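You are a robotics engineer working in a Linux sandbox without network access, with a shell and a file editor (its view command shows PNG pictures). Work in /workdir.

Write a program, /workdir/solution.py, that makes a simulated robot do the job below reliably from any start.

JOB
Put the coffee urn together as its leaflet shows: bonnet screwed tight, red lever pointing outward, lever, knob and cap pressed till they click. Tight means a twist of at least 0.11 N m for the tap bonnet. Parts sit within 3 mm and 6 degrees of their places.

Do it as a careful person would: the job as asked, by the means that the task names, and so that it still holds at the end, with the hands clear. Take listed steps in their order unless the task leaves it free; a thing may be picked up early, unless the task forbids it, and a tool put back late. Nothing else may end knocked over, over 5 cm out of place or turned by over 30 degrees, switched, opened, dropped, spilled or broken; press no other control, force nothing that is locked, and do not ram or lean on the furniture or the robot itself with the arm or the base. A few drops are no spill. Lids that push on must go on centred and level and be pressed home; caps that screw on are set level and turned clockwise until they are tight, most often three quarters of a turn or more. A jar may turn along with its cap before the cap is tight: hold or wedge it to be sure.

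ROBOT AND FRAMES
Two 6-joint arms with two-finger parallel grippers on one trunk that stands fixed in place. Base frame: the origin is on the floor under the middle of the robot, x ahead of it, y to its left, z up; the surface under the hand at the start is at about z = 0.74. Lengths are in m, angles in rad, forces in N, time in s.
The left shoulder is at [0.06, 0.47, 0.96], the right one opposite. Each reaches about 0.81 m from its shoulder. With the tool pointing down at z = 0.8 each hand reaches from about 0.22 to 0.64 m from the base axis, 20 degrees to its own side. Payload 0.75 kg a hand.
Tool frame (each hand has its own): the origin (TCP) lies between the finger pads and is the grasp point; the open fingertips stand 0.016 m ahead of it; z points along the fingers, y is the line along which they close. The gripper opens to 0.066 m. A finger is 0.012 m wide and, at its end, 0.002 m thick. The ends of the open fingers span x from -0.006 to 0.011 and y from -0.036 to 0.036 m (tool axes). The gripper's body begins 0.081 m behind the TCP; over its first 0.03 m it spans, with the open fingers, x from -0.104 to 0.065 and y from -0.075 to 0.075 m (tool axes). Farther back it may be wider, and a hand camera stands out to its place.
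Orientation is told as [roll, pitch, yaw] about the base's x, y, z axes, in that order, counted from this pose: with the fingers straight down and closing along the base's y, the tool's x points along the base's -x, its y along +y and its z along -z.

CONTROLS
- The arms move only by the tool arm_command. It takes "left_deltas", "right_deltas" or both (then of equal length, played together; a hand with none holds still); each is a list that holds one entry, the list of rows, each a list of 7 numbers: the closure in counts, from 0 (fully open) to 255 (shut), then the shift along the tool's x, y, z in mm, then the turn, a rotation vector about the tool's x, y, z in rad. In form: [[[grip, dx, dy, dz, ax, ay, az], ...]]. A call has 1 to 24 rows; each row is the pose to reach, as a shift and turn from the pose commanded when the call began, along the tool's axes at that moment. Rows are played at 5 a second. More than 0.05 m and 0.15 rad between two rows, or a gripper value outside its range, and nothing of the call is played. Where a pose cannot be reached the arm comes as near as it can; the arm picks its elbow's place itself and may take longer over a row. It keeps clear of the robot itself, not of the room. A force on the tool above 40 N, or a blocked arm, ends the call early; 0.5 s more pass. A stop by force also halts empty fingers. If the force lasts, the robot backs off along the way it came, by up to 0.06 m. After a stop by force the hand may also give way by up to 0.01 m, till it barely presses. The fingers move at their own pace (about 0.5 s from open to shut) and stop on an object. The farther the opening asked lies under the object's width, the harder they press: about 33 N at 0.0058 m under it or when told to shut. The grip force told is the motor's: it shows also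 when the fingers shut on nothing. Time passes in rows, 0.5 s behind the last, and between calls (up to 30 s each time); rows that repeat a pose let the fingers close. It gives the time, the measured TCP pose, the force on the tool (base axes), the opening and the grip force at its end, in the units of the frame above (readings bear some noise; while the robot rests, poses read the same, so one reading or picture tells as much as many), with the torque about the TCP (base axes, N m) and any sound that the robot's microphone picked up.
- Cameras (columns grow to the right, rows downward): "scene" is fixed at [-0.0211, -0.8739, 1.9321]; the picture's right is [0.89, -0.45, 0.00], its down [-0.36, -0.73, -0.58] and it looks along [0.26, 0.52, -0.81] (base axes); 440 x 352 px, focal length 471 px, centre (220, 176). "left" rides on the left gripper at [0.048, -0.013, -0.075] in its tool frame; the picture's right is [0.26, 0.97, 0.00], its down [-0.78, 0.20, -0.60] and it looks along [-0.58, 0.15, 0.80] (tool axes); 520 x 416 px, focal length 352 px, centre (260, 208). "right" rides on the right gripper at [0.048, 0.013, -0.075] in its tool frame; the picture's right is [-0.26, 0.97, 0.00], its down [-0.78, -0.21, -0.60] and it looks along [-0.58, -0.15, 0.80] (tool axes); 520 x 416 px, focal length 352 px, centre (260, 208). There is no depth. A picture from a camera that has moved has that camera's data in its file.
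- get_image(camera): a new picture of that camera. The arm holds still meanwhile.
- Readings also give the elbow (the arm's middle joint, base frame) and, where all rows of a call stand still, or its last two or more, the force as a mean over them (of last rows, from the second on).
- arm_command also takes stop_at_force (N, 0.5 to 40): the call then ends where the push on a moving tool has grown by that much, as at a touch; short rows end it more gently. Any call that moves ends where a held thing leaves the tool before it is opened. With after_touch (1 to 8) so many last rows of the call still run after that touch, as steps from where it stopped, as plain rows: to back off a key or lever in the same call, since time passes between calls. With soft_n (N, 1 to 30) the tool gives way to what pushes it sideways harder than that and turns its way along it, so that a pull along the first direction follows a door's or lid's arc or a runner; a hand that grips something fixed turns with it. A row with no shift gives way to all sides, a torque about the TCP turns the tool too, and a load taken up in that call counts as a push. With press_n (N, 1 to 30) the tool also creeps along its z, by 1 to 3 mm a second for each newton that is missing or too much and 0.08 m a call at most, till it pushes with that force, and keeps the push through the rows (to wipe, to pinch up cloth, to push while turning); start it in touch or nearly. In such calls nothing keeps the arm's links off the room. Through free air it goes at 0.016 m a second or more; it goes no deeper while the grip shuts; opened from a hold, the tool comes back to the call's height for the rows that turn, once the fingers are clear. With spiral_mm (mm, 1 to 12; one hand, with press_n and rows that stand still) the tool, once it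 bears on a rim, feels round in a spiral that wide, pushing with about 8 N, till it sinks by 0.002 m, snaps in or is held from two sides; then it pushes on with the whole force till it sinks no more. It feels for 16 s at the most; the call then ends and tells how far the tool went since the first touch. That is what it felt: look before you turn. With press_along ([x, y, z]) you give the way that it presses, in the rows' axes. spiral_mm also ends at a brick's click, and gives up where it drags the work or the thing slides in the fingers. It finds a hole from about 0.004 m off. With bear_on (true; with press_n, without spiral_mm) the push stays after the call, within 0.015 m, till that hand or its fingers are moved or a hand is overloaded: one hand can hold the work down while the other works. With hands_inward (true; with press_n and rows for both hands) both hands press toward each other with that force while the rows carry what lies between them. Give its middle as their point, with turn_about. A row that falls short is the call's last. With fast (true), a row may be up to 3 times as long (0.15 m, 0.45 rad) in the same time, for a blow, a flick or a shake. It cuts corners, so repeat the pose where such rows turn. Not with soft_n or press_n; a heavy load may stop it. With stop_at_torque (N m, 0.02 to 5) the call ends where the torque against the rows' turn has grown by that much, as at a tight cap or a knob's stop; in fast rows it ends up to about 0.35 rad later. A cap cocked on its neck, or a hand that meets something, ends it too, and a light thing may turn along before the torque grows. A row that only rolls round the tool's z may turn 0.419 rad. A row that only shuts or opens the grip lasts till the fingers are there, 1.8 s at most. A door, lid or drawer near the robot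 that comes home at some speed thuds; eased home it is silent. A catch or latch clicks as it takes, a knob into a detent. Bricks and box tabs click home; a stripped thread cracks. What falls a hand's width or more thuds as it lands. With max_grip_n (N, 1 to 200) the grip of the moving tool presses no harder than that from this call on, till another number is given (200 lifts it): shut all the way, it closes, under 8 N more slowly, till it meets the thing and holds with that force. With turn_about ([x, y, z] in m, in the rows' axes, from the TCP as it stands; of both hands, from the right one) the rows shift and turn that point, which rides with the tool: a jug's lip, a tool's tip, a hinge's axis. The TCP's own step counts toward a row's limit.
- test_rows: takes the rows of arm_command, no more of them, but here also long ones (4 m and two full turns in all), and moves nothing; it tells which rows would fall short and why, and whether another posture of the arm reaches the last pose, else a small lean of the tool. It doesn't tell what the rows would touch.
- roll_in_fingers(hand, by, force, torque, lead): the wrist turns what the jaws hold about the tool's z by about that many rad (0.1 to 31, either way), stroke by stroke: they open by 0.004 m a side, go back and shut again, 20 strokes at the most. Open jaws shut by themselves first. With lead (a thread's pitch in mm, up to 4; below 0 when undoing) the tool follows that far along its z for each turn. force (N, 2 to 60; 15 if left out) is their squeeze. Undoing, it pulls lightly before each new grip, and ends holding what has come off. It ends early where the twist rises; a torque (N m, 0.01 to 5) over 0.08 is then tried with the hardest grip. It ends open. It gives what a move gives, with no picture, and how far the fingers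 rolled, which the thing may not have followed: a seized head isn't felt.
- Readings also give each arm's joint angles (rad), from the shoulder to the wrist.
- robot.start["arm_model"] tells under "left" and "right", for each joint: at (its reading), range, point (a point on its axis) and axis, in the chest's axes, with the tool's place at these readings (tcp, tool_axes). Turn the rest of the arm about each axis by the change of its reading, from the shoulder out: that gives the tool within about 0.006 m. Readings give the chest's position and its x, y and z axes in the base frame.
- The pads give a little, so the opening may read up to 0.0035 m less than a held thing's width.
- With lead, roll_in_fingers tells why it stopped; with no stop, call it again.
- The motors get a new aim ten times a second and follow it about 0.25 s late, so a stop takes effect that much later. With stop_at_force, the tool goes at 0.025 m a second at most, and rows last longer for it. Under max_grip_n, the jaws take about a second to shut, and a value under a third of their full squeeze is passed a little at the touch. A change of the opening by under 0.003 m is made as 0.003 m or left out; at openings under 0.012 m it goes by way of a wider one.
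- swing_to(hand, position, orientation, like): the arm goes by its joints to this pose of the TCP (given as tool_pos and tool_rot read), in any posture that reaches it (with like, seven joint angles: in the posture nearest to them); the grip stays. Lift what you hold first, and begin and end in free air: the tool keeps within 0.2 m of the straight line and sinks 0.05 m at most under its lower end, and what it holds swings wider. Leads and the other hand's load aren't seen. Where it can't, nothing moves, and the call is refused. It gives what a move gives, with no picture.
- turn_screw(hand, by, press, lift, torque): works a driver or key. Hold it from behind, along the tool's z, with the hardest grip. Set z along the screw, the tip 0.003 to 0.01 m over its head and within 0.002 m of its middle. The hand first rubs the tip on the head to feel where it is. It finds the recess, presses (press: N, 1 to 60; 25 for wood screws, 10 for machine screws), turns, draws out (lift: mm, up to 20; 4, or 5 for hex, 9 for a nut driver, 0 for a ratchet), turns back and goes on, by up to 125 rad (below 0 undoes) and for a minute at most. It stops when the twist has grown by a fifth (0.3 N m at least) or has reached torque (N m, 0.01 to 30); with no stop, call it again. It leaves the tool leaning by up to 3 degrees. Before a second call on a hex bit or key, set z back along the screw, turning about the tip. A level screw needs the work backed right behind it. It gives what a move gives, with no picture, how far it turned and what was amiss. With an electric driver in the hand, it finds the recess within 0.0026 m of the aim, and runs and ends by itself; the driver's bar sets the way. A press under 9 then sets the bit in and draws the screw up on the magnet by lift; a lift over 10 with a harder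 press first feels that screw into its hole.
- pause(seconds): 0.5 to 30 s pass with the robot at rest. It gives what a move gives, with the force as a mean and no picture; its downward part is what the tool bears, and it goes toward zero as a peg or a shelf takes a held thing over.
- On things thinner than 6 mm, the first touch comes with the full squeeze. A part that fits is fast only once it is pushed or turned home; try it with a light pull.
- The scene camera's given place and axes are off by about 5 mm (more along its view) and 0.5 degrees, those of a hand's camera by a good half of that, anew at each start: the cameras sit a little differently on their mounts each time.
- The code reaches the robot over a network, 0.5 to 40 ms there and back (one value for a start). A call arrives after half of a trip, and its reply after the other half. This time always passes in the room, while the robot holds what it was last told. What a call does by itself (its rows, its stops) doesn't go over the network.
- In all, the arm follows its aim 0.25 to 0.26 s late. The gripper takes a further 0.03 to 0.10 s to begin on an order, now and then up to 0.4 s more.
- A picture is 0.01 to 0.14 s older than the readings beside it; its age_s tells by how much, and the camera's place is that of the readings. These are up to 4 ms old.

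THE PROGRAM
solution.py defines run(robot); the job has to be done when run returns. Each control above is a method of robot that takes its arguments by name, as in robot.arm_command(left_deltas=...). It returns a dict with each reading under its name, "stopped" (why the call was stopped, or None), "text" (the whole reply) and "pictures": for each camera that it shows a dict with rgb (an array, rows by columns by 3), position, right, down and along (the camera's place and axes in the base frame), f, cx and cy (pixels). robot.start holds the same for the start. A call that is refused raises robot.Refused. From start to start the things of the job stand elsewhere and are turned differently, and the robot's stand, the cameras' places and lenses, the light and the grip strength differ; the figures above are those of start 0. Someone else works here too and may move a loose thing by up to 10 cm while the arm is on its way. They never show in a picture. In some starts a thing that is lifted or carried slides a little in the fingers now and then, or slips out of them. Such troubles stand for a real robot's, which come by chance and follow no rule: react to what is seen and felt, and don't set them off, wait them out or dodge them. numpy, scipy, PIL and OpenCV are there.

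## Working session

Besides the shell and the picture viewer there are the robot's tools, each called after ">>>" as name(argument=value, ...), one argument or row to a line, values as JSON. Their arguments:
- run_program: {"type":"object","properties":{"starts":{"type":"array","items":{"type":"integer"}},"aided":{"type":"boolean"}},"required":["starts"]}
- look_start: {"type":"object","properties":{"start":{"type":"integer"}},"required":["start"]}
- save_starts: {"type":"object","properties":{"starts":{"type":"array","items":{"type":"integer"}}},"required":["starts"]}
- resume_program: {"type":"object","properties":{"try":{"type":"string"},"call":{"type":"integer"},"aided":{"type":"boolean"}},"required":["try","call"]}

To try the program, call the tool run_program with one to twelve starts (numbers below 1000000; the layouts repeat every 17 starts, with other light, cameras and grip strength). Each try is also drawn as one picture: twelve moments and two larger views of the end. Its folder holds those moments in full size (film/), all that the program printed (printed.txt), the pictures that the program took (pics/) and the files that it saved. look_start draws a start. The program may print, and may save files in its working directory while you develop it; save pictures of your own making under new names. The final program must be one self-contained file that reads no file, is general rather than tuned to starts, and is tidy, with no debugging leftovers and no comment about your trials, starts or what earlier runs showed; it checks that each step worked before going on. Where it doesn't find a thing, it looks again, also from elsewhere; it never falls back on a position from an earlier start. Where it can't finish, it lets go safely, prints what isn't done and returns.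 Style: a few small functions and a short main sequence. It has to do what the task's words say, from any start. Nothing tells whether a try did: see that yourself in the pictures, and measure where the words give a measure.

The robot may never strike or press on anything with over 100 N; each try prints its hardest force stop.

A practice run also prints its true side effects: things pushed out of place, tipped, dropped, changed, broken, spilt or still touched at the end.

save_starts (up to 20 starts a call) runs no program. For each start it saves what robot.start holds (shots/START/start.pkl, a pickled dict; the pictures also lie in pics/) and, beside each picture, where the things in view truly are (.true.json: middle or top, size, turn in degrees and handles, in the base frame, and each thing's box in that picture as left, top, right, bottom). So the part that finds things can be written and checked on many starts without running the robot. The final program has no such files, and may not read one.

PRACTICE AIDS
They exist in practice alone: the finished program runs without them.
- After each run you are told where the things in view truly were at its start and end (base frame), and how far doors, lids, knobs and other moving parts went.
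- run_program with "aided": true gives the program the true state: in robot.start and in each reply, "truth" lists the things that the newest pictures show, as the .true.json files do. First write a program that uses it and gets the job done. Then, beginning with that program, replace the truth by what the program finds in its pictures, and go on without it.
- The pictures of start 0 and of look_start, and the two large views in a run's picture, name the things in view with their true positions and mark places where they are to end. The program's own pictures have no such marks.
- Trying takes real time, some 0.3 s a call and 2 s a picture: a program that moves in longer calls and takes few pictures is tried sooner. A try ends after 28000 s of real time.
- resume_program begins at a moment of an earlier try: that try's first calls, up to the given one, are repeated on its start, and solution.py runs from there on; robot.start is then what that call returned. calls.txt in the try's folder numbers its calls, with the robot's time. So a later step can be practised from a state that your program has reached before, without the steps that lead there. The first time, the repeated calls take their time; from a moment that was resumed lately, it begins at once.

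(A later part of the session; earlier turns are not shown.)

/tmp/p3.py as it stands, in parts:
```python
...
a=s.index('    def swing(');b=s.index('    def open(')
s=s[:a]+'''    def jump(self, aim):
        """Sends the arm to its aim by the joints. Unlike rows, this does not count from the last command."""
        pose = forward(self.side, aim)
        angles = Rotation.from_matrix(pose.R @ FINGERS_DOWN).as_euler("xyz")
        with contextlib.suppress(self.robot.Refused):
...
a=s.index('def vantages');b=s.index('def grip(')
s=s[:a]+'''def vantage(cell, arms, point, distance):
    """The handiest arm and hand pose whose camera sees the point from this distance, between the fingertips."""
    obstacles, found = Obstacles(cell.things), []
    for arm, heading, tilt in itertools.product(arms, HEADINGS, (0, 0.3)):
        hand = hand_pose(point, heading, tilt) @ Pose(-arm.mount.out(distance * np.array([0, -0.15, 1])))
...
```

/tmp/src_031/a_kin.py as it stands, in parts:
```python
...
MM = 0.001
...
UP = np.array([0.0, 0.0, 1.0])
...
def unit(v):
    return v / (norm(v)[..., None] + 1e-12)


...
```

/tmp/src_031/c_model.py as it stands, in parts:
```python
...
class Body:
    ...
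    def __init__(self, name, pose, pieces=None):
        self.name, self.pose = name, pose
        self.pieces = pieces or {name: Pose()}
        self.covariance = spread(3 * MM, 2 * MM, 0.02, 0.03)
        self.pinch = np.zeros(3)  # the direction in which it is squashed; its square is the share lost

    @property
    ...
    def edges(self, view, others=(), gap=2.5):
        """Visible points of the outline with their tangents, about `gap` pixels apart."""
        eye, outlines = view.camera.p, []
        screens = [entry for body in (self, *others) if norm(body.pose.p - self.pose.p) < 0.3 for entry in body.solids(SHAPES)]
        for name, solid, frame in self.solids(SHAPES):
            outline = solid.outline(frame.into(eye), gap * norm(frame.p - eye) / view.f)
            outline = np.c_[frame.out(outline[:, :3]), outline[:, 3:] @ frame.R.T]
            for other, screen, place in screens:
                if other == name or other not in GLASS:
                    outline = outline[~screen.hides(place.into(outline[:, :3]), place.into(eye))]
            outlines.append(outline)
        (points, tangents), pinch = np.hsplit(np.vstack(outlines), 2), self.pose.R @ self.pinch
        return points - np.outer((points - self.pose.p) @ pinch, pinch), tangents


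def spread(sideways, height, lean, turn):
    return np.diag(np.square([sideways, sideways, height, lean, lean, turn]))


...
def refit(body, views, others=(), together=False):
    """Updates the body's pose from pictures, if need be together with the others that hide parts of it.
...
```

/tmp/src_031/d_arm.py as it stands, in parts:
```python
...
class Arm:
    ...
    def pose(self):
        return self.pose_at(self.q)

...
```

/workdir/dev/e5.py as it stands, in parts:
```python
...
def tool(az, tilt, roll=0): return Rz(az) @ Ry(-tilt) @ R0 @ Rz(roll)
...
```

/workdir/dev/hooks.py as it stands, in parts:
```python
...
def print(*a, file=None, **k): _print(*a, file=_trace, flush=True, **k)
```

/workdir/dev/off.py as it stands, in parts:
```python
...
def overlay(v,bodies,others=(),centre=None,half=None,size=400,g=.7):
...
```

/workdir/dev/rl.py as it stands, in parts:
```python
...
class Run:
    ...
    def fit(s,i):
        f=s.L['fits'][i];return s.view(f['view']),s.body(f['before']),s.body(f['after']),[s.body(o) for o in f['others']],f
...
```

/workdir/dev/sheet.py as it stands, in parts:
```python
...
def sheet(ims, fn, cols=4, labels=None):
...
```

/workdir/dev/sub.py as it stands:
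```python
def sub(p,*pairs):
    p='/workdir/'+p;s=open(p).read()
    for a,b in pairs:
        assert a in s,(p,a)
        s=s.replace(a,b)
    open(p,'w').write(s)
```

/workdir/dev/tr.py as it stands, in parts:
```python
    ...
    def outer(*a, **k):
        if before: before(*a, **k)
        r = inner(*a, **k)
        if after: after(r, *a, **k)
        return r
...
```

View /workdir/view/a.png

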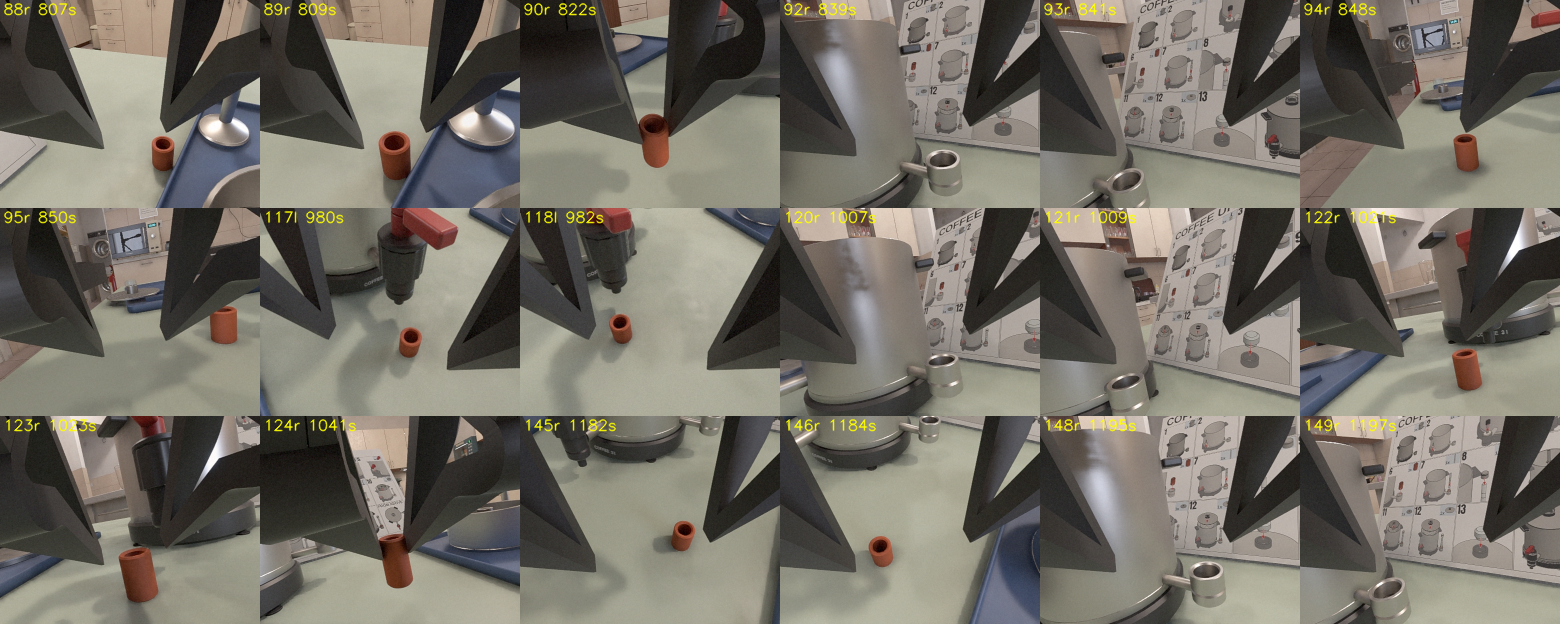

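```bash
cd /workdir/runs; grep -l "INSPECT spreader True 1\.[79]" 02[789]*/trace.txt; for f in $(grep -l "INSPECT spreader True 1\.[79]" 02[789]*/trace.txt); do grep -B22 "INSPECT spreader True 1\.[79]" $f | grep fit | cut -c1-120; done; cat ../dev/t41.py; cat ../dev/t40.py; cat ../dev/t39.py
```

```text
029_start144/trace.txt
029_start147/trace.txt
  fit484 v188 find_on_urn* spreader q0.58 d [ 2.4 -1.3  2.2 -0.1 -0.6  0.0]
  fit485 v188 find_on_urn* spreader q0.58 d [ 2.3 -1.3 -5.7 -0.0 -0.6  0.0]
  fit486 v188 find_on_urn* spreader q0.58 d [  2.2  -1.3 -13.6  -0.0  -0.6   0.0]
  fit487 v188 find_on_urn* spreader q0.21 d [-0.7 -0.6 -2.3 -0.7  0.1 -0.0]
  fit488 v188 find_on_urn* spreader q0.33 d [ 2.1 -0.7 -3.0 -2.7  1.4 -1.1]
  fit489 v188 find_on_urn* spreader q0.40 d [ 2.6 -0.7 -2.1 -2.1  0.6  1.5]
  fit490 v188 find_on_urn* spreader q0.36 d [ 1.5 -1.1  1.8  0.4 -1.2 -0.8]
  fit491 v188 find_on_urn* spreader q0.31 d [ 2.8 -1.0 -1.6  1.4 -1.0 -0.2]
  fit492 v188 find_on_urn* spreader q0.38 d [ 0.5 -0.7 -4.5  0.6 -0.4  0.7]
  fit493 v188 find_on_urn* spreader q0.42 d [-2.4  1.2 -0.3  0.7  1.2  0.4]
  fit494 v188 find_on_urn* spreader q0.23 d [-0.7  0.2  1.9  0.1 -1.0 -0.7]
  fit495 v188 find_on_urn* spreader q0.27 d [ 1.7 -1.4 -7.0  0.5 -0.6 -0.9]
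  fit496 v188 find_on_urn* spreader q0.27 d [-0.5 -1.4 -3.4 -0.4  1.1  0.8]
  fit497 v188 find_on_urn* spreader q0.27 d [-1.4 -1.5 -0.2 -1.5  1.1  0.3]
  fit498 v188 find_on_urn* spreader q0.27 d [-0.8 -1.2  1.6  1.0  0.4 -0.2]
  fit499 v188 find_on_urn* spreader q0.26 d [1.0 0.4 1.5 0.5 0.8 0.3]
  fit500 v188 find_on_urn* spreader q0.24 d [ 1.9  1.4  1.6 -0.1  0.1 -0.2]
  fit501 v188 find_on_urn* spreader q0.24 d [0.1 0.4 2.4 0.4 0.2 0.2]
  fit502 v188 find_on_urn* spreader q0.24 d [ 1.1  0.3  1.5  0.1  0.1 -0.4]
  fit503 v188 find_on_urn* spreader q0.23 d [-0.9 -0.2  3.0  0.4 -0.2 -0.6]
  fit504 v188 find_on_urn* spreader q0.19 d [-1.9 -0.6 -2.3  0.1 -0.5  1.5]
  fit505 v188 find_on_urn* spreader q0.22 d [-0.7  0.7 -3.8  0.4  1.1  0.2]
  fit348 v137 locate* spreader q0.51 d [-0.0  0.0  0.4  0.0  0.3 -0.0]
  fit349 v137 locate* spreader q0.51 d [-0.0 -0.0  0.5 -0.0  0.4 -0.0]
  fit350 v137 locate* spreader q0.51 d [-0.0 -0.1  0.5 -0.0  0.3 -0.0]
  fit351 v138 watch* pot+handles q0.57 d [ 7.9  0.4 -1.0 -0.3 -0.2  0.2]
  fit352 v138 watch* pot+handles q0.57 d [ 8.5  1.1 -1.4 -0.3 -0.3  0.2]
  fit353 v139 check_hold* spreader q0.66 d [ 0.7  0.2  0.3 -0.0  0.1  0.0]
  fit354 v139 check_hold* spreader q0.66 d [0.8 0.0 0.2 0.1 0.2 0.1]
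  fit355 v140 check_hold* spreader q0.66 d [ 0.1 -0.1 -0.0 -0.0  0.1  0.0]
  fit356 v140 check_hold* spreader q0.66 d [ 0.1 -0.1 -0.0  0.0  0.1  0.0]
  fit357 v142 scout pot+handles q0.54 d [-0.6  2.0  0.9 -0.0 -0.1 -0.2]
  fit358 v142 scout pump+basket q0.35 d [-1.7 -0.9 -4.7  0.0 -0.0 -0.0]
  fit359 v142 find_on_urn* spreader q0.36 d [ 1.0  0.3  0.9 -0.1 -0.2  0.1]
  fit360 v142 find_on_urn* spreader q0.61 d [ 2.4 -1.0  1.6 -0.3 -0.5  0.0]
# replay the on-urn inspections (scout + first guess) with the present code
from rl import *
load('defgh')
import collections
D=collections.defaultdict(list)
for d in sorted(sum((glob.glob(f'/workdir/runs/{r}_*/log.pkl') for r in sys.argv[2:]),[])):
    r=Run(d.split('/')[-2]);F=r.L['fits']
    for i,f in enumerate(F):
        if f['tag']=='find_on_urn*' and F[i-1]['tag']=='scout' and list(f['after']['pieces'])[0] in sys.argv[1].split(','):
            v,urn,_,parts,g=r.fit(i-2);V=[r.view(k) for k in g['views']];name=parts[0].name;fit=FITS[name]
            for n in urn.pieces:
                if n in FITS: urn.pieces[n]=FITS[n].at(FITS[n].seat)
            parts[0].pose=urn.pose@fit.at(fit.seat)@Pose(R=urn.pose.R.T@parts[0].pose.R)
            q=refit(urn,V,parts,together=True);site,rest=urn.only(fit.guides),urn.only(set(urn.pieces)-set(fit.guides));site.covariance=spread(2.5*MM,2*MM,.0005,.0005)
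            refit(site,V,[rest,*parts],together=True);part=parts[0];seat=part.pose;askew=spread(1.5*MM,3*MM,.06,.15)
            refit_among(part,V,[site,rest],[(seat,spread(.5*MM,1.5*MM,.01,.08),0)]+[(seat+UP*(h-fit.seat)*MM,askew,.05) for h in np.arange(fit.seat+3,fit.entry+4,8)])
            e=seat.inv()@part.pose;t=v.truth.get(name) or V[0].truth.get(name)
            if t: D[name].append((d.split('/')[-2][-3:],round(t['centre'][2]*1000),t['tilt'],round(e.p[2]*1e3,1),round(norm(e.p[:2])*1e3,1),round(np.degrees(e.lean),1),round(q,2)))
for n,L in D.items():
    z0=np.median([e[1] for e in L]);G=np.array([e[3:] for e in L if e[1]==z0 and e[2]%180<5])
    print(n,len(G),'z,lat,lean,q  min',G.min(0).tolist(),'med',np.median(G,0).round(2).tolist(),'max',G.max(0).tolist());print('   off:',' '.join(str([e[0],int(e[1]-z0),e[2],*map(float,e[3:6])]) for e in L if not(e[1]==z0 and e[2]%180<5)))
from rl import *
load('defgh')
name=sys.argv[1];R=dict(first=[],second=[],absent=[],seated=[],empty=[])
for d in sorted(sum((glob.glob(f'/workdir/runs/{r}_*/log.pkl') for r in sys.argv[2:]),[])):
    r=Run(d.split('/')[-2]);F=r.L['fits'];seen=set()
    for i,f in enumerate(F):
        if name in f['after']['pieces'] and len(f['after']['pieces'])==1 and f['view']>40 and f['view'] not in seen and f['tag'] in('locate*','find_on_urn*'):
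            seen.add(f['view']);v,b0,b1,o,_=r.fit(i);V=[r.view(k) for k in f['views']];p=b0.pose
            if f['tag']=='locate*':
                locate(b0,V,o,3*MM/len(V));R['first' if len(V)==1 else 'second'].append(match(b0,V[-1:],o))
                if len(V)==1:
                    for a in (0,2,4):
                        b0.pose=p+.055*rot_z(a)[:,0];locate(b0,V,o,3*MM);R['absent'].append(match(b0,V,o))
            else:
                R['seated'].append(refit(b0,V,o))
                k=[j for j in range(i) if F[j]['tag']=='scout' and F[j]['view']<f['view']-4][-1];_,_,site,oo,g=r.fit(k);V=[r.view(k) for k in g['views']];b0.pose=site.pose@FITS[name].at(FITS[name].seat)
                refit_among(b0,V,[site,*oo],[(b0.pose+h*UP,spread(1.5*MM,3*MM,.06,.15),0) for h in (0,.005,.01)],1);R['empty'].append(match(b0,V,[site,*oo]))
for k,v in R.items(): print(k,len(v),np.percentile(v,[0,10,50,90,100]).round(2).tolist())
# replay the first two check_hold fits of a part with the present shapes
from rl import *
name=sys.argv[1]
for d in sorted(sum((glob.glob(f'/workdir/runs/{r}_*/log.pkl') for r in sys.argv[2:]),[])):
    r=Run(d.split('/')[-2]);F=[i for i,f in enumerate(r.L['fits']) if f['tag']=='check_hold*' and name in f['after']['pieces']];out=[];hold=None
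    for a,b in list(zip(F[::2],F[1::2]))[:2]:
        v,b0,b1,o,f=r.fit(a);_,w0,w1,_,g=r.fit(b)
        if hold is None: hold=v.tool.inv()@b0.pose
        p=b0.pose=w0.pose=v.tool@hold
        qa=refit(b0,[v],o);qb=refit(w0,[v],o)
        out.append(f"{qa:.2f}/{qb:.2f} (was {f['quality']:.2f}/{g['quality']:.2f}) {((b0.pose.p-p.p)*1e3).round().astype(int)}{((w0.pose.p-p.p)*1e3).round().astype(int)}")
    print(d.split('/')[-2][-3:],' | '.join(out))
```

```bash
cd /workdir/dev; sed -e 's/site.covariance=spread(2.5\*MM,2\*MM,/site.covariance=spread(2.5*MM,float(os.environ["H"])*MM,/' -e 's/^import collections/import collections,os/' t41.py > t48.py; for H in 2 0.6; do (H=$H python3 t48.py spreader,basket,pump,knob,lid,seal,cap,lever,bonnet,tube,plunger,spring 027 028 029 > /tmp/h$H.txt 2>&1 &) ; done; sleep 200; for H in 2 0.6; do echo H $H; grep -v "off: *$" /tmp/h$H.txt | cut -c1-330; done
```

```text
H 2
H 0.6
```

```bash
sleep 100; for H in 2 0.6; do echo H $H; grep -v "off: *$" /tmp/h$H.txt | cut -c1-330; done; pgrep -f t48 | wc -l; grep -h -A12 "== seal" /workdir/runs/029*/trace.txt | grep " grip" ; cd /workdir/runs; awk '/== seal/,/== tube/' 029_start145/trace.txt | grep -v "locate\|watch\|find_on_urn\*\|push l" | cut -c1-150 | head -70
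```

```text
H 2
plunger 20 z,lat,lean,q  min [-0.8, 0.1, 0.0, 0.53] med [-0.3, 0.3, 0.2, 0.61] max [0.2, 0.7, 0.5, 0.64]
spring 20 z,lat,lean,q  min [-1.4, 0.1, 0.0, 0.58] med [0.2, 0.3, 0.2, 0.62] max [1.3, 0.9, 0.4, 0.67]
bonnet 22 z,lat,lean,q  min [-0.9, 0.0, 0.4, 0.55] med [-0.4, 0.3, 0.9, 0.62] max [0.8, 1.9, 2.7, 0.65]
lever 22 z,lat,lean,q  min [-1.4, 0.0, 0.0, 0.52] med [0.0, 0.25, 0.25, 0.6] max [1.1, 0.9, 0.9, 0.63]
   off: ['139', 0, 6, -0.7, 0.5, 0.4] ['139', 0, 6, -0.0, 0.4, 0.3] ['139', 0, 6, 0.4, 0.4, 0.2] ['144', -2, 9, -2.4, 0.9, 0.5]
seal 17 z,lat,lean,q  min [-0.4, 0.3, 0.1, 0.33] med [0.1, 0.4, 0.4, 0.56] max [1.4, 5.0, 3.5, 0.59]
   off: ['124', 2, 6, 1.8, 0.7, 0.7] ['126', 7, 26, 1.5, 0.8, 0.6] ['128', 7, 39, -2.5, 1.6, 4.0] ['128', 2, 7, 0.8, 0.6, 0.7] ['144', 0, 179, -0.3, 0.5, 0.3] ['145', 7, 45, -3.7, 1.2, 6.3] ['145', 6, 12, 6.3, 1.3, 6.0]
tube 19 z,lat,lean,q  min [-2.4, 0.2, 0.2, 0.54] med [-1.5, 0.4, 0.4, 0.58] max [0.1, 0.8, 0.6, 0.61]
cap 19 z,lat,lean,q  min [-1.4, 0.0, 0.1, 0.51] med [0.2, 0.2, 0.3, 0.57] max [0.8, 0.9, 0.7, 0.63]
   off: ['127', 2, 0, -0.5, 0.4, 0.3] ['129', 2, 0, 0.3, 0.2, 0.1] ['131', 2, 0, 1.5, 0.4, 0.4] ['132', 2, 0, 2.0, 0.1, 0.6] ['139', 2, 0, 1.6, 0.4, 0.1] ['144', 2, 0, 1.7, 0.4, 0.1]
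pump 19 z,lat,lean,q  min [0.7, 0.1, 0.1, 0.61] med [1.4, 0.3, 0.3, 0.7] max [2.2, 0.6, 0.7, 0.76]
basket 19 z,lat,lean,q  min [-1.1, 0.1, 0.2, 0.53] med [0.1, 0.4, 0.4, 0.65] max [0.7, 0.9, 1.0, 0.72]
spreader 21 z,lat,lean,q  min [-0.9, 0.1, 0.1, 0.52] med [-0.2, 0.6, 0.6, 0.58] max [5.2, 2.7, 1.0, 0.64]
lid 20 z,lat,lean,q  min [-2.0, 0.2, 0.1, 0.43] med [-1.0, 0.6, 0.25, 0.5] max [1.1, 1.0, 0.8, 0.54]
   off: ['127', 5, 6, 1.5, 5.8, 5.0]
knob 19 z,lat,lean,q  min [-1.3, 0.2, 0.1, 0.46] med [-1.0, 0.5, 0.4, 0.51] max [-0.3, 0.7, 0.6, 0.59]
   off: ['132', 1, 0, 0.1, 0.8, 0.4] ['143', 1, 0, -0.0, 0.2, 0.3]
H 0.6
plunger 20 z,lat,lean,q  min [-0.8, 0.1, 0.1, 0.53] med [-0.25, 0.3, 0.2, 0.61] max [0.2, 0.7, 0.5, 0.64]
spring 20 z,lat,lean,q  min [-1.4, 0.1, 0.1, 0.58] med [0.1, 0.3, 0.2, 0.62] max [1.1, 1.0, 0.4, 0.67]
bonnet 22 z,lat,lean,q  min [-1.1, 0.0, 0.4, 0.55] med [-0.5, 0.3, 0.9, 0.62] max [0.4, 1.7, 2.8, 0.65]
lever 22 z,lat,lean,q  min [-2.1, 0.0, 0.0, 0.52] med [0.05, 0.2, 0.2, 0.6] max [0.8, 0.9, 0.7, 0.63]
   off: ['139', 0, 6, -0.0, 0.4, 0.4] ['139', 0, 6, 1.0, 0.4, 0.3] ['139', 0, 6, 0.9, 0.4, 0.2] ['144', -2, 9, -2.0, 0.9, 0.5]
seal 17 z,lat,lean,q  min [-0.1, 0.3, 0.1, 0.33] med [0.5, 0.5, 0.3, 0.56] max [1.2, 5.0, 3.6, 0.59]
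   off: ['124', 2, 6, 2.2, 0.7, 0.7] ['126', 7, 26, 3.1, 1.4, 2.9] ['128', 7, 39, -4.0, 0.5, 0.3] ['128', 2, 7, 2.5, 0.6, 5.2] ['144', 0, 179, 0.4, 0.7, 0.5] ['145', 7, 45, -4.8, 0.7, 3.4] ['145', 6, 12, 7.0, 1.8, 5.8]
tube 19 z,lat,lean,q  min [-1.6, 0.2, 0.2, 0.54] med [-1.1, 0.6, 0.4, 0.58] max [0.5, 0.9, 0.7, 0.61]
cap 19 z,lat,lean,q  min [-1.3, 0.1, 0.1, 0.51] med [0.2, 0.2, 0.3, 0.57] max [0.6, 0.9, 0.6, 0.63]
   off: ['127', 2, 0, -0.3, 0.3, 0.3] ['129', 2, 0, 0.8, 0.3, 0.1] ['131', 2, 0, 1.1, 0.4, 0.5] ['132', 2, 0, 1.3, 0.2, 0.5] ['139', 2, 0, 1.1, 0.5, 0.1] ['144', 2, 0, 1.1, 0.3, 0.1]
pump 19 z,lat,lean,q  min [0.7, 0.1, 0.0, 0.61] med [1.5, 0.3, 0.3, 0.7] max [2.3, 0.6, 0.7, 0.76]
basket 19 z,lat,lean,q  min [0.2, 0.1, 0.2, 0.53] med [0.5, 0.5, 0.5, 0.65] max [1.1, 2.1, 1.1, 0.72]
spreader 21 z,lat,lean,q  min [-0.6, 0.2, 0.1, 0.52] med [0.3, 0.7, 0.6, 0.58] max [1.6, 5.9, 1.0, 0.64]
lid 20 z,lat,lean,q  min [-1.7, 0.2, 0.1, 0.43] med [-0.75, 0.6, 0.3, 0.5] max [1.1, 1.0, 0.8, 0.54]
   off: ['127', 5, 6, 1.6, 5.8, 5.0]
knob 19 z,lat,lean,q  min [-1.3, 0.2, 0.1, 0.46] med [-1.0, 0.5, 0.4, 0.51] max [-0.2, 0.7, 0.6, 0.59]
   off: ['132', 1, 0, 0.1, 0.8, 0.4] ['143', 1, 0, 0.0, 0.2, 0.3]
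0
 grip w16.4 g4.5
 grip w17.0 g4.7
 grip w14.5 g5.0
 grip w14.7 g4.3
== seal t736/792 18:41:17
 route right c1.9 tilt 30 None
  fit178 v87 scout pot+handles q0.54 d [-1.6  3.9  1.6 -0.2  0.1  0.3]
  expect urn v87 0.54
  fit179 v87 scout gauge q0.50 d [-0.1 -0.8  1.4 -0.0  0.0  0.0]
  expect seal v88 0.66
  expect seal v89 0.62
 grip w14.6 g5.8
  fit186 v91 check_hold* seal q0.49 d [-0.1 -0.5  1.1 -0.4  0.1  0.7]
  fit187 v91 check_hold* seal q0.54 d [-0.9 -2.6  2.5  0.2 -0.1 -0.0]
  hold err [-1.9 -0.5  3.1] lean 0/0 w14.6
  fit188 v92 check_hold* seal q0.54 d [-0.1 -0.2  0.1 -0.2 -0.0  0.3]
  fit189 v92 check_hold* seal q0.54 d [-0.1 -0.3  0.2 -0.2 -0.0  0.3]
  hold err [-1.4 -0.5  4.1] lean 1/0 w14.6
  fit190 v92 glance gauge q0.47 d [ 0.4  0.2  0.1 -0.0  0.0  0.0]
 lowered r left [ 0.1  0.8 17.3] F [-1.5 -0.5  0.4]
 engaged h58.3 lat [0.2 0.9]
  fit191 v94 scout pot+handles q0.67 d [ 1.4 -3.8 -1.6  0.3 -0.2 -0.2]
  expect urn v94 0.67
  fit192 v94 scout pot q0.72 d [ 0.0  0.1  0.1  0.0 -0.0 -0.0]
 lowered l left [ 1.2 -0.3 10.4] F [ 2.4 -2.4  0.1]
  push r 2 left [ 0.0  0.3 17.4] F [ 1.3 -0.2  6.8] w10.2
  push r 4 left [ 0.4  0.5 17.0] F [ 3.9  1.6 12.0] w10.2
  push r 7 left [ 0.3 -0.7 15.7] F [ 0.8 -0.5 13.4] w10.2
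  push r 8 left [ 0.1 -1.6 15.5] F [ 2.1  0.5 14.7] w10.2
  push r 11 left [-1.4 -8.8  5.4] F [-0.2 -1.9 12.5] w10.2
  fit193 v96 scout pot+handles q0.51 d [ 1.1  0.1  0.0  0.0 -0.1  0.7]
  expect urn v96 0.51
  fit194 v96 scout gauge q0.46 d [-0.2 -1.0  2.7 -0.0  0.0  0.0]
 INSPECT seal True 5.04 d[-1.8  0.9  6.5] lean 30.2 yaw 4 fast False TRUE v96 d[1.4 4.9 8.8] tilt 45 yaw 8 urn [534.0  -0.0] -104.0 0
 AGAIN
 grip w16.4 g4.1
  fit216 v97 check_hold* seal q0.28 d [ 0.2  0.2  1.5  0.3 -0.1  0.1]
  fit217 v97 check_hold* seal q0.37 d [ 2.6  8.8 -2.2  3.8 -0.9 -0.2]
  hold err [0.5 3.8 1.0] lean 4/17 w16.4
  fit218 v97 glance gauge q0.41 d [ 0.3  0.7 -0.2 -0.0  0.0  0.0]
 lowered r left [0.4 0.4 3.0] F [-2.0 -1.7  0.1]
 engaged h44.0 lat [0.6 0.4]
  fit219 v99 scout pot+handles q0.67 d [ 1.1 -3.2 -1.5  0.3 -0.2 -0.2]
  expect urn v99 0.67
  fit220 v99 scout pot q0.72 d [-0.0  0.1  0.1  0.0 -0.0 -0.0]
 lowered l left [ 1.8  0.4 10.0] F [-0.6  1.0  1.4]
  push r 2 left [0.6 0.6 3.1] F [-0.2  0.6  6.2] w10.5
  push r 5 left [ 0.9 -0.3  0.9] F [-0.2  0.3  8.7] w9.9
  fit221 v101 scout pot+handles q0.51 d [-0.2  0.1 -0.3 -0.0 -0.0  0.0]
  expect urn v101 0.51
  fit222 v101 scout gauge q0.46 d [-0.0 -0.3  1.3 -0.0 -0.0  0.0]
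 INSPECT seal True 2.13 d[-0.2  1.2  6.3] lean 6.0 yaw -0 fast False TRUE v101 d[0.1 1.5 7.8] tilt 12 yaw -20 urn [534.0  -0.0] -104.0 0
 AGAIN
 grip w14.6 g5.0
  fit244 v103 scout pot+handles q0.67 d [ 1.4 -3.3 -1.4  0.3 -0.2 -0.2]
  expect urn v103 0.67
  fit245 v103 scout pot q0.73 d [-0.0  0.1  0.1  0.0 -0.0 -0.0]
 lowered l left [ 1.1 -0.3 10.4] F [ 2.6 -2.1  1.7]
  push r 2 left [-0.0 -1.7 10.0] F [-7.1 -5.1 10.6] w9.9
  push r 5 left [-0.1 -2.3  9.8] F [-2.6 -1.5 12.4] w9.9
  push r 8 left [-0.2 -2.9  7.3] F [-0.2  0.4 12.9] w9.9
  push r 7 left [-0.7 -3.5  5.5] F [-2.6 -0.7 13.0] w9.9
  push r 8 left [-0.8 -3.8  5.4] F [-4.3 -5.4 16.6] w9.9
  push r 10 left [-0.9 -3.9  5.3] F [-3.4 -2.1 21.5] w9.9
  push r 13 left [-0.9 -3.7  5.1] F [-1.3  0.2 22.1] w9.9
  push r 16 left [-1.2 -3.5  5.0] F [-2.1 -0.3 24.4] w9.9
  push r 19 left [-1.5 -3.4  4.3] F [-1.1  1.3 24.4] w9.9
  push r 21 left [-2.0 -3.3  3.8] F [ 0.4  2.8 26.4] w9.9
  push r 23 left [-2.7 -4.1  1.8] F [ 3.5  4.4 26.3] w10.2
  push r 23 left [-3.2 -4.5  1.3] F [-0.6  2.4 30.2] w9.6
  push r 25 left [-3.2 -4.7  1.4] F [-0.2  2.7 32.8] w9.6
  fit246 v105 scout pot+handles q0.52 d [ 0.0 -0.3  0.2  0.0 -0.0  0.0]
  expect urn v105 0.52
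  fit247 v105 scout gauge q0.51 d [-0.4 -0.8  2.7 -0.0  0.0 -0.0]
```

```bash
cd /workdir/runs; for f in 023*/trace.txt 02[789]*/trace.txt; do echo -n "$(echo $f | cut -c10-12) "; awk '/== seal/,/== tube/' $f | awk '/route.*None/{on=1} on' | grep -m4 "check_hold\* seal" | sed -E 's/.*fit([0-9]+) v([0-9]+) check_hold\* seal (q[0-9.]+) d \[ *([^ ]+) +([^ ]+) +([^ ]+) .*/\1 \3 (\4,\5,\6)/' | paste -sd' '; done; cd ../dev; python3 rl.py 029_start145 b186 186 187 188 216 217
```

```text
70/ 167 q0.60 (0.1,-0.7,0.4) 168 q0.61 (-0.2,-1.8,1.4) 169 q0.60 (-0.1,-0.5,0.4) 170 q0.60 (-0.3,-1.2,1.0)
76/ 398 q0.57 (-0.6,0.0,0.1) 399 q0.58 (-1.0,-1.1,1.0) 400 q0.60 (-0.1,-0.2,0.2) 401 q0.60 (-0.5,-1.2,1.0)
78/ 181 q0.59 (-0.1,-0.4,0.3) 182 q0.62 (-0.7,-2.0,1.1) 183 q0.60 (-0.2,-0.5,0.2) 184 q0.62 (-0.6,-1.5,0.8)
79/ 341 q0.63 (-0.2,-0.3,0.8) 342 q0.63 (-0.4,-0.7,1.1) 343 q0.60 (-0.1,-0.3,0.2) 344 q0.61 (-0.2,-0.7,0.4)
80/ 268 q0.56 (-0.1,-0.5,0.7) 269 q0.63 (-1.8,-1.9,1.8) 270 q0.63 (-0.1,-0.0,0.4) 271 q0.63 (-0.4,-0.3,0.6)
81/ 238 q0.61 (-0.4,0.1,0.2) 239 q0.61 (-0.9,-0.3,0.6) 240 q0.58 (-0.2,-0.2,0.1) 241 q0.59 (-1.3,-1.2,0.9)
82/ 183 q0.59 (-0.3,-0.5,0.8) 184 q0.60 (-0.6,-1.1,1.5) 185 q0.54 (-0.2,-0.4,0.4) 186 q0.55 (-0.4,-0.8,0.9)
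83/ 
84/ 165 q0.65 (-0.6,-0.3,0.1) 166 q0.66 (-0.9,-0.7,0.5) 167 q0.64 (-0.2,-0.3,0.2) 168 q0.64 (-0.4,-0.5,0.4)
88/ 255 q0.60 (-0.5,-0.4,0.1) 256 q0.63 (-1.1,-1.6,0.7) 257 q0.58 (-0.2,-0.3,0.1) 258 q0.60 (-0.6,-1.6,0.8)
92/ 168 q0.62 (0.0,-0.8,0.2) 169 q0.64 (-0.3,-1.6,0.5) 170 q0.59 (-0.1,-0.3,0.1) 171 q0.60 (-0.4,-1.2,0.5)
94/ 156 q0.56 (-0.4,-0.5,0.7) 157 q0.58 (-0.9,-1.6,1.9) 158 q0.56 (-0.2,-0.5,0.4) 159 q0.58 (-0.6,-1.4,1.3)
124 219 q0.61 (0.0,-0.2,0.5) 220 q0.62 (-0.5,-0.8,0.9) 221 q0.58 (-0.2,-0.2,0.1) 222 q0.59 (-0.8,-1.0,0.5)
125 173 q0.56 (-0.5,-0.2,1.9) 174 q0.56 (-0.7,-0.7,2.6) 175 q0.54 (-0.1,-0.2,0.3) 176 q0.55 (-0.2,-0.5,0.7)
126 171 q0.63 (-0.1,0.3,-0.0) 172 q0.65 (0.0,0.6,-0.2) 173 q0.63 (0.0,-0.0,0.0) 174 q0.64 (0.0,0.0,-0.1)
127 271 q0.54 (0.0,-0.1,0.7) 272 q0.55 (0.1,0.1,0.6) 273 q0.55 (-0.1,-0.1,0.0) 274 q0.55 (-0.2,-0.3,0.1)
128 187 q0.45 (0.3,-0.4,0.8) 188 q0.55 (-0.6,-3.5,2.6) 189 q0.52 (-0.1,-0.3,0.1) 190 q0.51 (-0.2,-0.6,0.3)
129 180 q0.63 (-0.4,-0.8,0.9) 181 q0.64 (-0.7,-1.7,1.4) 182 q0.62 (-0.1,-0.4,0.2) 183 q0.63 (-0.3,-0.8,0.5)
130 184 q0.56 (-0.4,-0.3,-0.7) 185 q0.57 (-0.6,-0.9,-0.4) 186 q0.53 (-0.2,-0.5,-1.2) 187 q0.53 (-0.3,-0.9,-0.9)
131 254 q0.53 (-0.2,0.2,0.2) 255 q0.59 (-2.4,-1.7,1.6) 256 q0.59 (-0.1,-0.1,0.1) 257 q0.58 (-0.4,-0.3,0.3)
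132 166 q0.65 (-0.2,0.3,0.4) 167 q0.65 (-0.2,0.2,0.4) 168 q0.64 (-0.2,-0.2,0.1) 169 q0.63 (-0.3,-0.3,0.2)
133 
134 
135 
136 
137 
138 
139 393 q0.62 (-0.3,-0.8,-0.2) 394 q0.65 (-0.7,-1.9,0.5) 395 q0.62 (-0.2,-0.6,0.2) 396 q0.63 (-0.5,-1.2,0.6)
140 
143 175 q0.62 (-0.1,-0.3,-0.4) 176 q0.63 (-0.2,-0.5,-0.5) 177 q0.58 (-0.0,-0.1,-0.0) 178 q0.58 (-0.1,-0.2,0.0)
141 172 q0.61 (-0.3,-0.0,-0.0) 173 q0.62 (-0.5,-0.4,0.1) 174 q0.59 (-0.2,-0.2,0.1) 175 q0.59 (-0.5,-0.6,0.3)
144 302 q0.60 (0.2,0.1,0.4) 303 q0.59 (0.2,-0.0,0.6) 304 q0.59 (-0.0,-0.1,0.2) 305 q0.58 (-0.1,-0.5,0.5)
145 186 q0.49 (-0.1,-0.5,1.1) 187 q0.54 (-0.9,-2.6,2.5) 188 q0.54 (-0.1,-0.2,0.1) 189 q0.54 (-0.1,-0.3,0.2)
147 226 q0.62 (-0.3,0.1,1.1) 227 q0.63 (-0.3,-0.1,1.2) 228 q0.58 (-0.1,-0.2,0.1) 229 q0.59 (-0.2,-0.3,0.2)
148 232 q0.29 (-0.1,-0.5,1.2) 233 q0.67 (-3.2,-2.2,-2.8) 234 q0.63 (-0.1,-0.1,-0.0) 235 q0.64 (-0.3,-0.2,0.1)
149 169 q0.36 (-0.4,0.0,-1.3) 170 q0.70 (-0.7,-0.2,-4.1) 171 q0.67 (-0.0,-0.0,-0.0) 172 q0.67 (-0.1,-0.1,0.1)
151 238 q0.61 (-0.9,-0.6,-0.0) 239 q0.65 (-1.5,-1.3,0.6) 240 q0.58 (-0.4,-0.5,0.2) 241 q0.61 (-0.7,-0.7,0.6)
156 257 q0.63 (0.2,-0.4,0.1) 258 q0.63 (-0.0,-1.0,0.4) 259 q0.61 (-0.1,-0.3,0.1) 260 q0.62 (-0.4,-1.1,0.5)
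```

View /workdir/view/a.png

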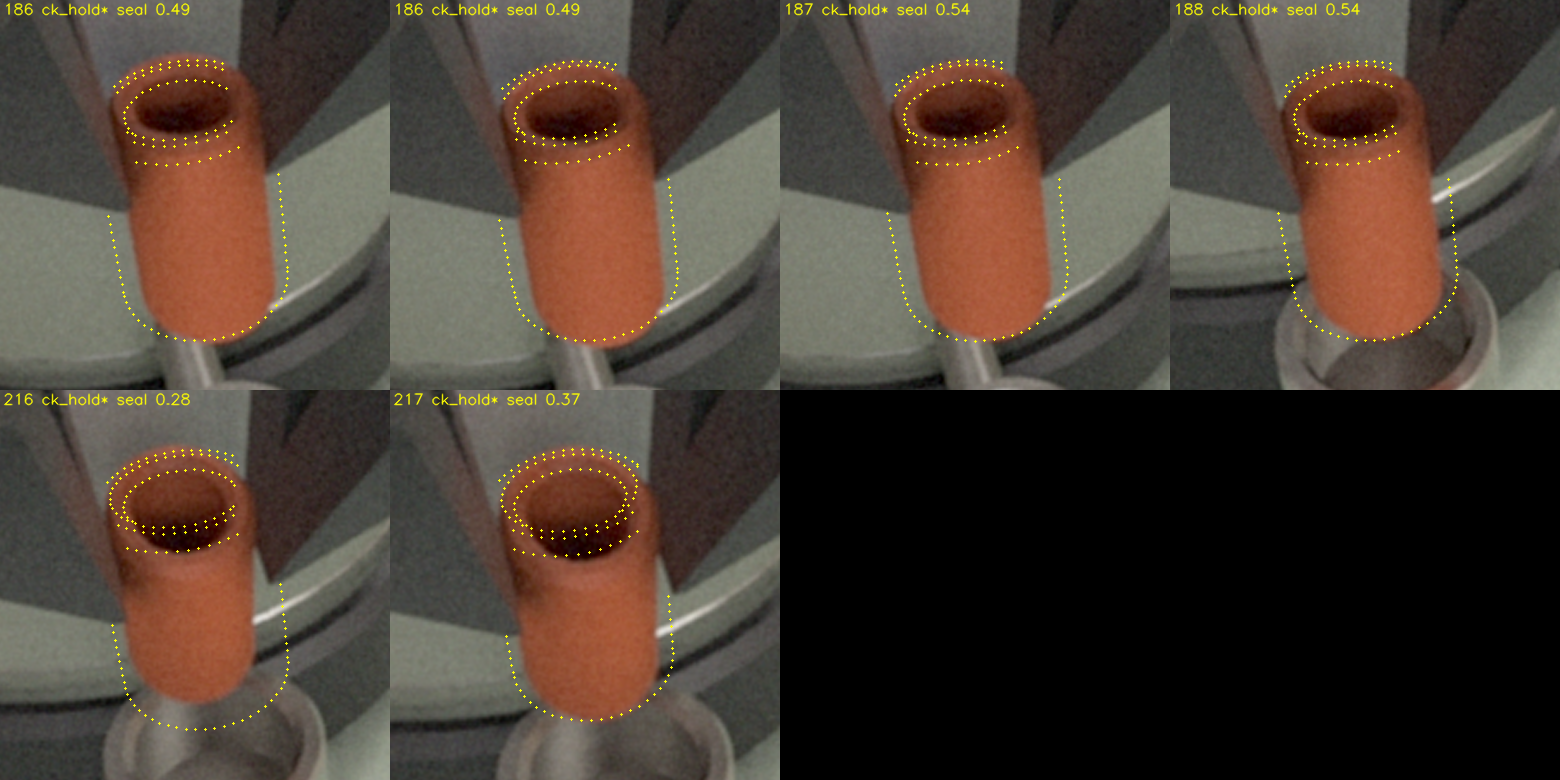

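```bash
cd /workdir/dev; cat > /tmp/edit1.py <<'E'
from sub import sub
sub('src/c_model.py',
("        self.pinch = np.zeros(3)  # the direction in which it is squashed; its square is the share lost\n",
 "        self.squash = np.zeros((3, 3))  # how a soft thing is deformed by the fingers, in the base axes\n"),
("""        (points, tangents), pinch = np.hsplit(np.vstack(outlines), 2), self.pose.R @ self.pinch
        return points - np.outer((points - self.pose.p) @ pinch, pinch), tangents
""","""        points, tangents = np.hsplit(np.vstack(outlines), 2)
        strain = self.pose.R @ self.squash @ self.pose.R.T
        return points + (points - self.pose.p) @ strain, tangents + tangents @ strain
"""),
("how a soft thing is deformed by the fingers, in the base axes","how a soft thing is deformed by the fingers, in its own axes"))
E
cat sub.py; PYTHONPATH=.:$PYTHONPATH python3 /tmp/edit1.py
cat > t49.py <<'E'
# squash and bulge of the held seal
from rl import *
from scipy.optimize import minimize
rows=[]
for d in sorted(sum((glob.glob(f'/workdir/runs/{r}_*/log.pkl') for r in sys.argv[1:]),[])):
    r=Run(d.split('/')[-2]);F=[i for i,f in enumerate(r.L['fits']) if f['tag']=='check_hold*' and 'seal' in f['after']['pieces']]
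    F=[i for i in F if r.L['fits'][i]['others']]
    if not F: continue
    v,b,_,o,f=r.fit(F[0]);p=b.pose;c=unit(v.tool.R[:,1]@p.R*[1,1,0]);x=np.cross(UP,c);res=[]
    def go(a,g,e=0):
        b.pose=p;b.squash=-a*np.outer(c,c)+g*np.outer(x,x)+e*np.outer(UP,UP);b.covariance=spread(2*MM,2*MM,.01,.01)
        q=refit(b,[v],o);dd=(b.pose.p-p.p)*1e3
        return q,a,g,dd@unit(p.p-v.camera.p)
    a0=max(0,.95-v.width/.02)
    res=[go(a,g) for a in a0+np.array([-.06,-.03,0,.03,.06]) for g in (0,.05,.1,.15,.2)]
    best=max(res);print(d.split('/')[-2][-3:],f'w{v.width*1e3:.1f} a0 {a0:.2f} best q{best[0]:.2f} a{best[1]:.2f} g{best[2]:.2f} depth{best[3]:.1f} | at a0:',' '.join(f'{e[0]:.2f}/{e[3]:.1f}' for e in res[10:15]),flush=True)
E
python3 t49.py 027 028 029
```

```text
def sub(p,*pairs):
    p='/workdir/'+p;s=open(p).read()
    for a,b in pairs:
        assert a in s,(p,a)
        s=s.replace(a,b)
    open(p,'w').write(s)
124 w15.7 a0 0.17 best q0.64 a0.20 g0.00 depth-2.0 | at a0: 0.61/-0.7 0.62/-0.1 0.61/0.9 0.59/1.8 0.56/2.9
125 w14.0 a0 0.25 best q0.57 a0.25 g0.00 depth-2.1 | at a0: 0.57/-2.1 0.56/-0.7 0.55/0.7 0.50/1.7 0.48/2.1
126 w15.0 a0 0.20 best q0.64 a0.20 g0.00 depth0.6 | at a0: 0.64/0.6 0.62/1.3 0.61/1.9 0.60/2.6 0.57/3.3
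127 w15.5 a0 0.17 best q0.56 a0.20 g0.00 depth-1.1 | at a0: 0.55/-0.3 0.55/1.0 0.54/2.0 0.51/2.9 0.49/4.4
128 w15.3 a0 0.19 best q0.55 a0.19 g0.00 depth-4.1 | at a0: 0.55/-4.1 0.55/-3.3 0.54/-2.6 0.50/-2.0 0.47/-1.3
129 w13.4 a0 0.28 best q0.62 a0.28 g0.00 depth-2.3 | at a0: 0.62/-2.3 0.62/-1.1 0.59/-0.1 0.54/1.4 0.51/2.6
130 w14.3 a0 0.23 best q0.57 a0.27 g0.00 depth-1.3 | at a0: 0.57/0.1 0.56/0.9 0.54/1.7 0.51/2.3 0.48/3.2
131 w15.7 a0 0.17 best q0.60 a0.20 g0.00 depth-3.5 | at a0: 0.58/-2.9 0.58/-1.9 0.58/-1.0 0.55/0.3 0.52/1.5
132 w14.9 a0 0.20 best q0.65 a0.20 g0.00 depth0.1 | at a0: 0.65/0.1 0.65/1.2 0.63/2.1 0.58/2.7 0.55/3.4
139 w14.8 a0 0.21 best q0.66 a0.21 g0.00 depth-1.8 | at a0: 0.66/-1.8 0.64/-0.9 0.62/-0.0 0.57/0.8 0.53/1.0
143 w16.3 a0 0.14 best q0.64 a0.20 g0.00 depth-0.4 | at a0: 0.61/0.4 0.62/1.3 0.61/2.2 0.60/3.1 0.57/4.1
141 w16.4 a0 0.13 best q0.64 a0.16 g0.00 depth-1.2 | at a0: 0.61/-0.3 0.62/0.7 0.62/1.5 0.60/2.3 0.56/3.2
144 w15.5 a0 0.17 best q0.62 a0.20 g0.00 depth-1.1 | at a0: 0.60/-0.4 0.61/1.2 0.60/2.8 0.57/3.6 0.50/4.0
145 w14.6 a0 0.22 best q0.55 a0.22 g0.00 depth-3.5 | at a0: 0.55/-3.5 0.54/-2.6 0.52/-1.7 0.49/-1.1 0.45/-0.3
147 w14.8 a0 0.21 best q0.63 a0.21 g0.00 depth-0.9 | at a0: 0.63/-0.9 0.62/0.2 0.60/1.2 0.57/1.7 0.54/3.0
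148 w14.9 a0 0.20 best q0.65 a0.23 g0.00 depth-2.3 | at a0: 0.65/-1.6 0.64/-0.8 0.63/0.1 0.61/0.9 0.59/1.5
149 w13.7 a0 0.26 best q0.71 a0.23 g0.00 depth2.9 | at a0: 0.70/2.1 0.68/3.1 0.65/3.5 0.59/3.9 0.54/4.0
151 w14.2 a0 0.24 best q0.64 a0.24 g0.00 depth-1.7 | at a0: 0.64/-1.7 0.63/-0.8 0.61/-0.0 0.57/1.0 0.52/1.9
156 w15.5 a0 0.17 best q0.64 a0.20 g0.00 depth-1.7 | at a0: 0.64/-0.7 0.63/0.1 0.62/0.8 0.59/1.6 0.54/2.5
```

```bash
cd /workdir/dev; cat > t50.py <<'E'
from rl import *
ims=[];labs=[]
for n in sys.argv[1:]:
    r=Run(n);F=[i for i,f in enumerate(r.L['fits']) if f['tag']=='check_hold*' and 'seal' in f['after']['pieces'] and f['others']]
    L=[i for i,f in enumerate(r.L['fits'][:F[0]]) if f['tag']=='locate*' and 'seal' in f['after']['pieces']]
    v,_,b,o,f=r.fit(L[-3]);ims.append(overlay(v,[b],o,b.middle,.02,390));labs.append(n[-3:]+' before grip')
    v,b,_,o,f=r.fit(F[0]);p=b.pose;c=unit(v.tool.R[:,1]@p.R*[1,1,0]);b.squash=-max(0,.95-v.width/.02)*np.outer(c,c)
    ims.append(overlay(v,[b],o,b.middle,.02,390));labs.append(n[-3:]+' held, prior')
sheet(ims,'/workdir/view/a.png',4,labs)
E
python3 t50.py 027_start128 029_start145 027_start131 027_start126
```

```text
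(no output)
```

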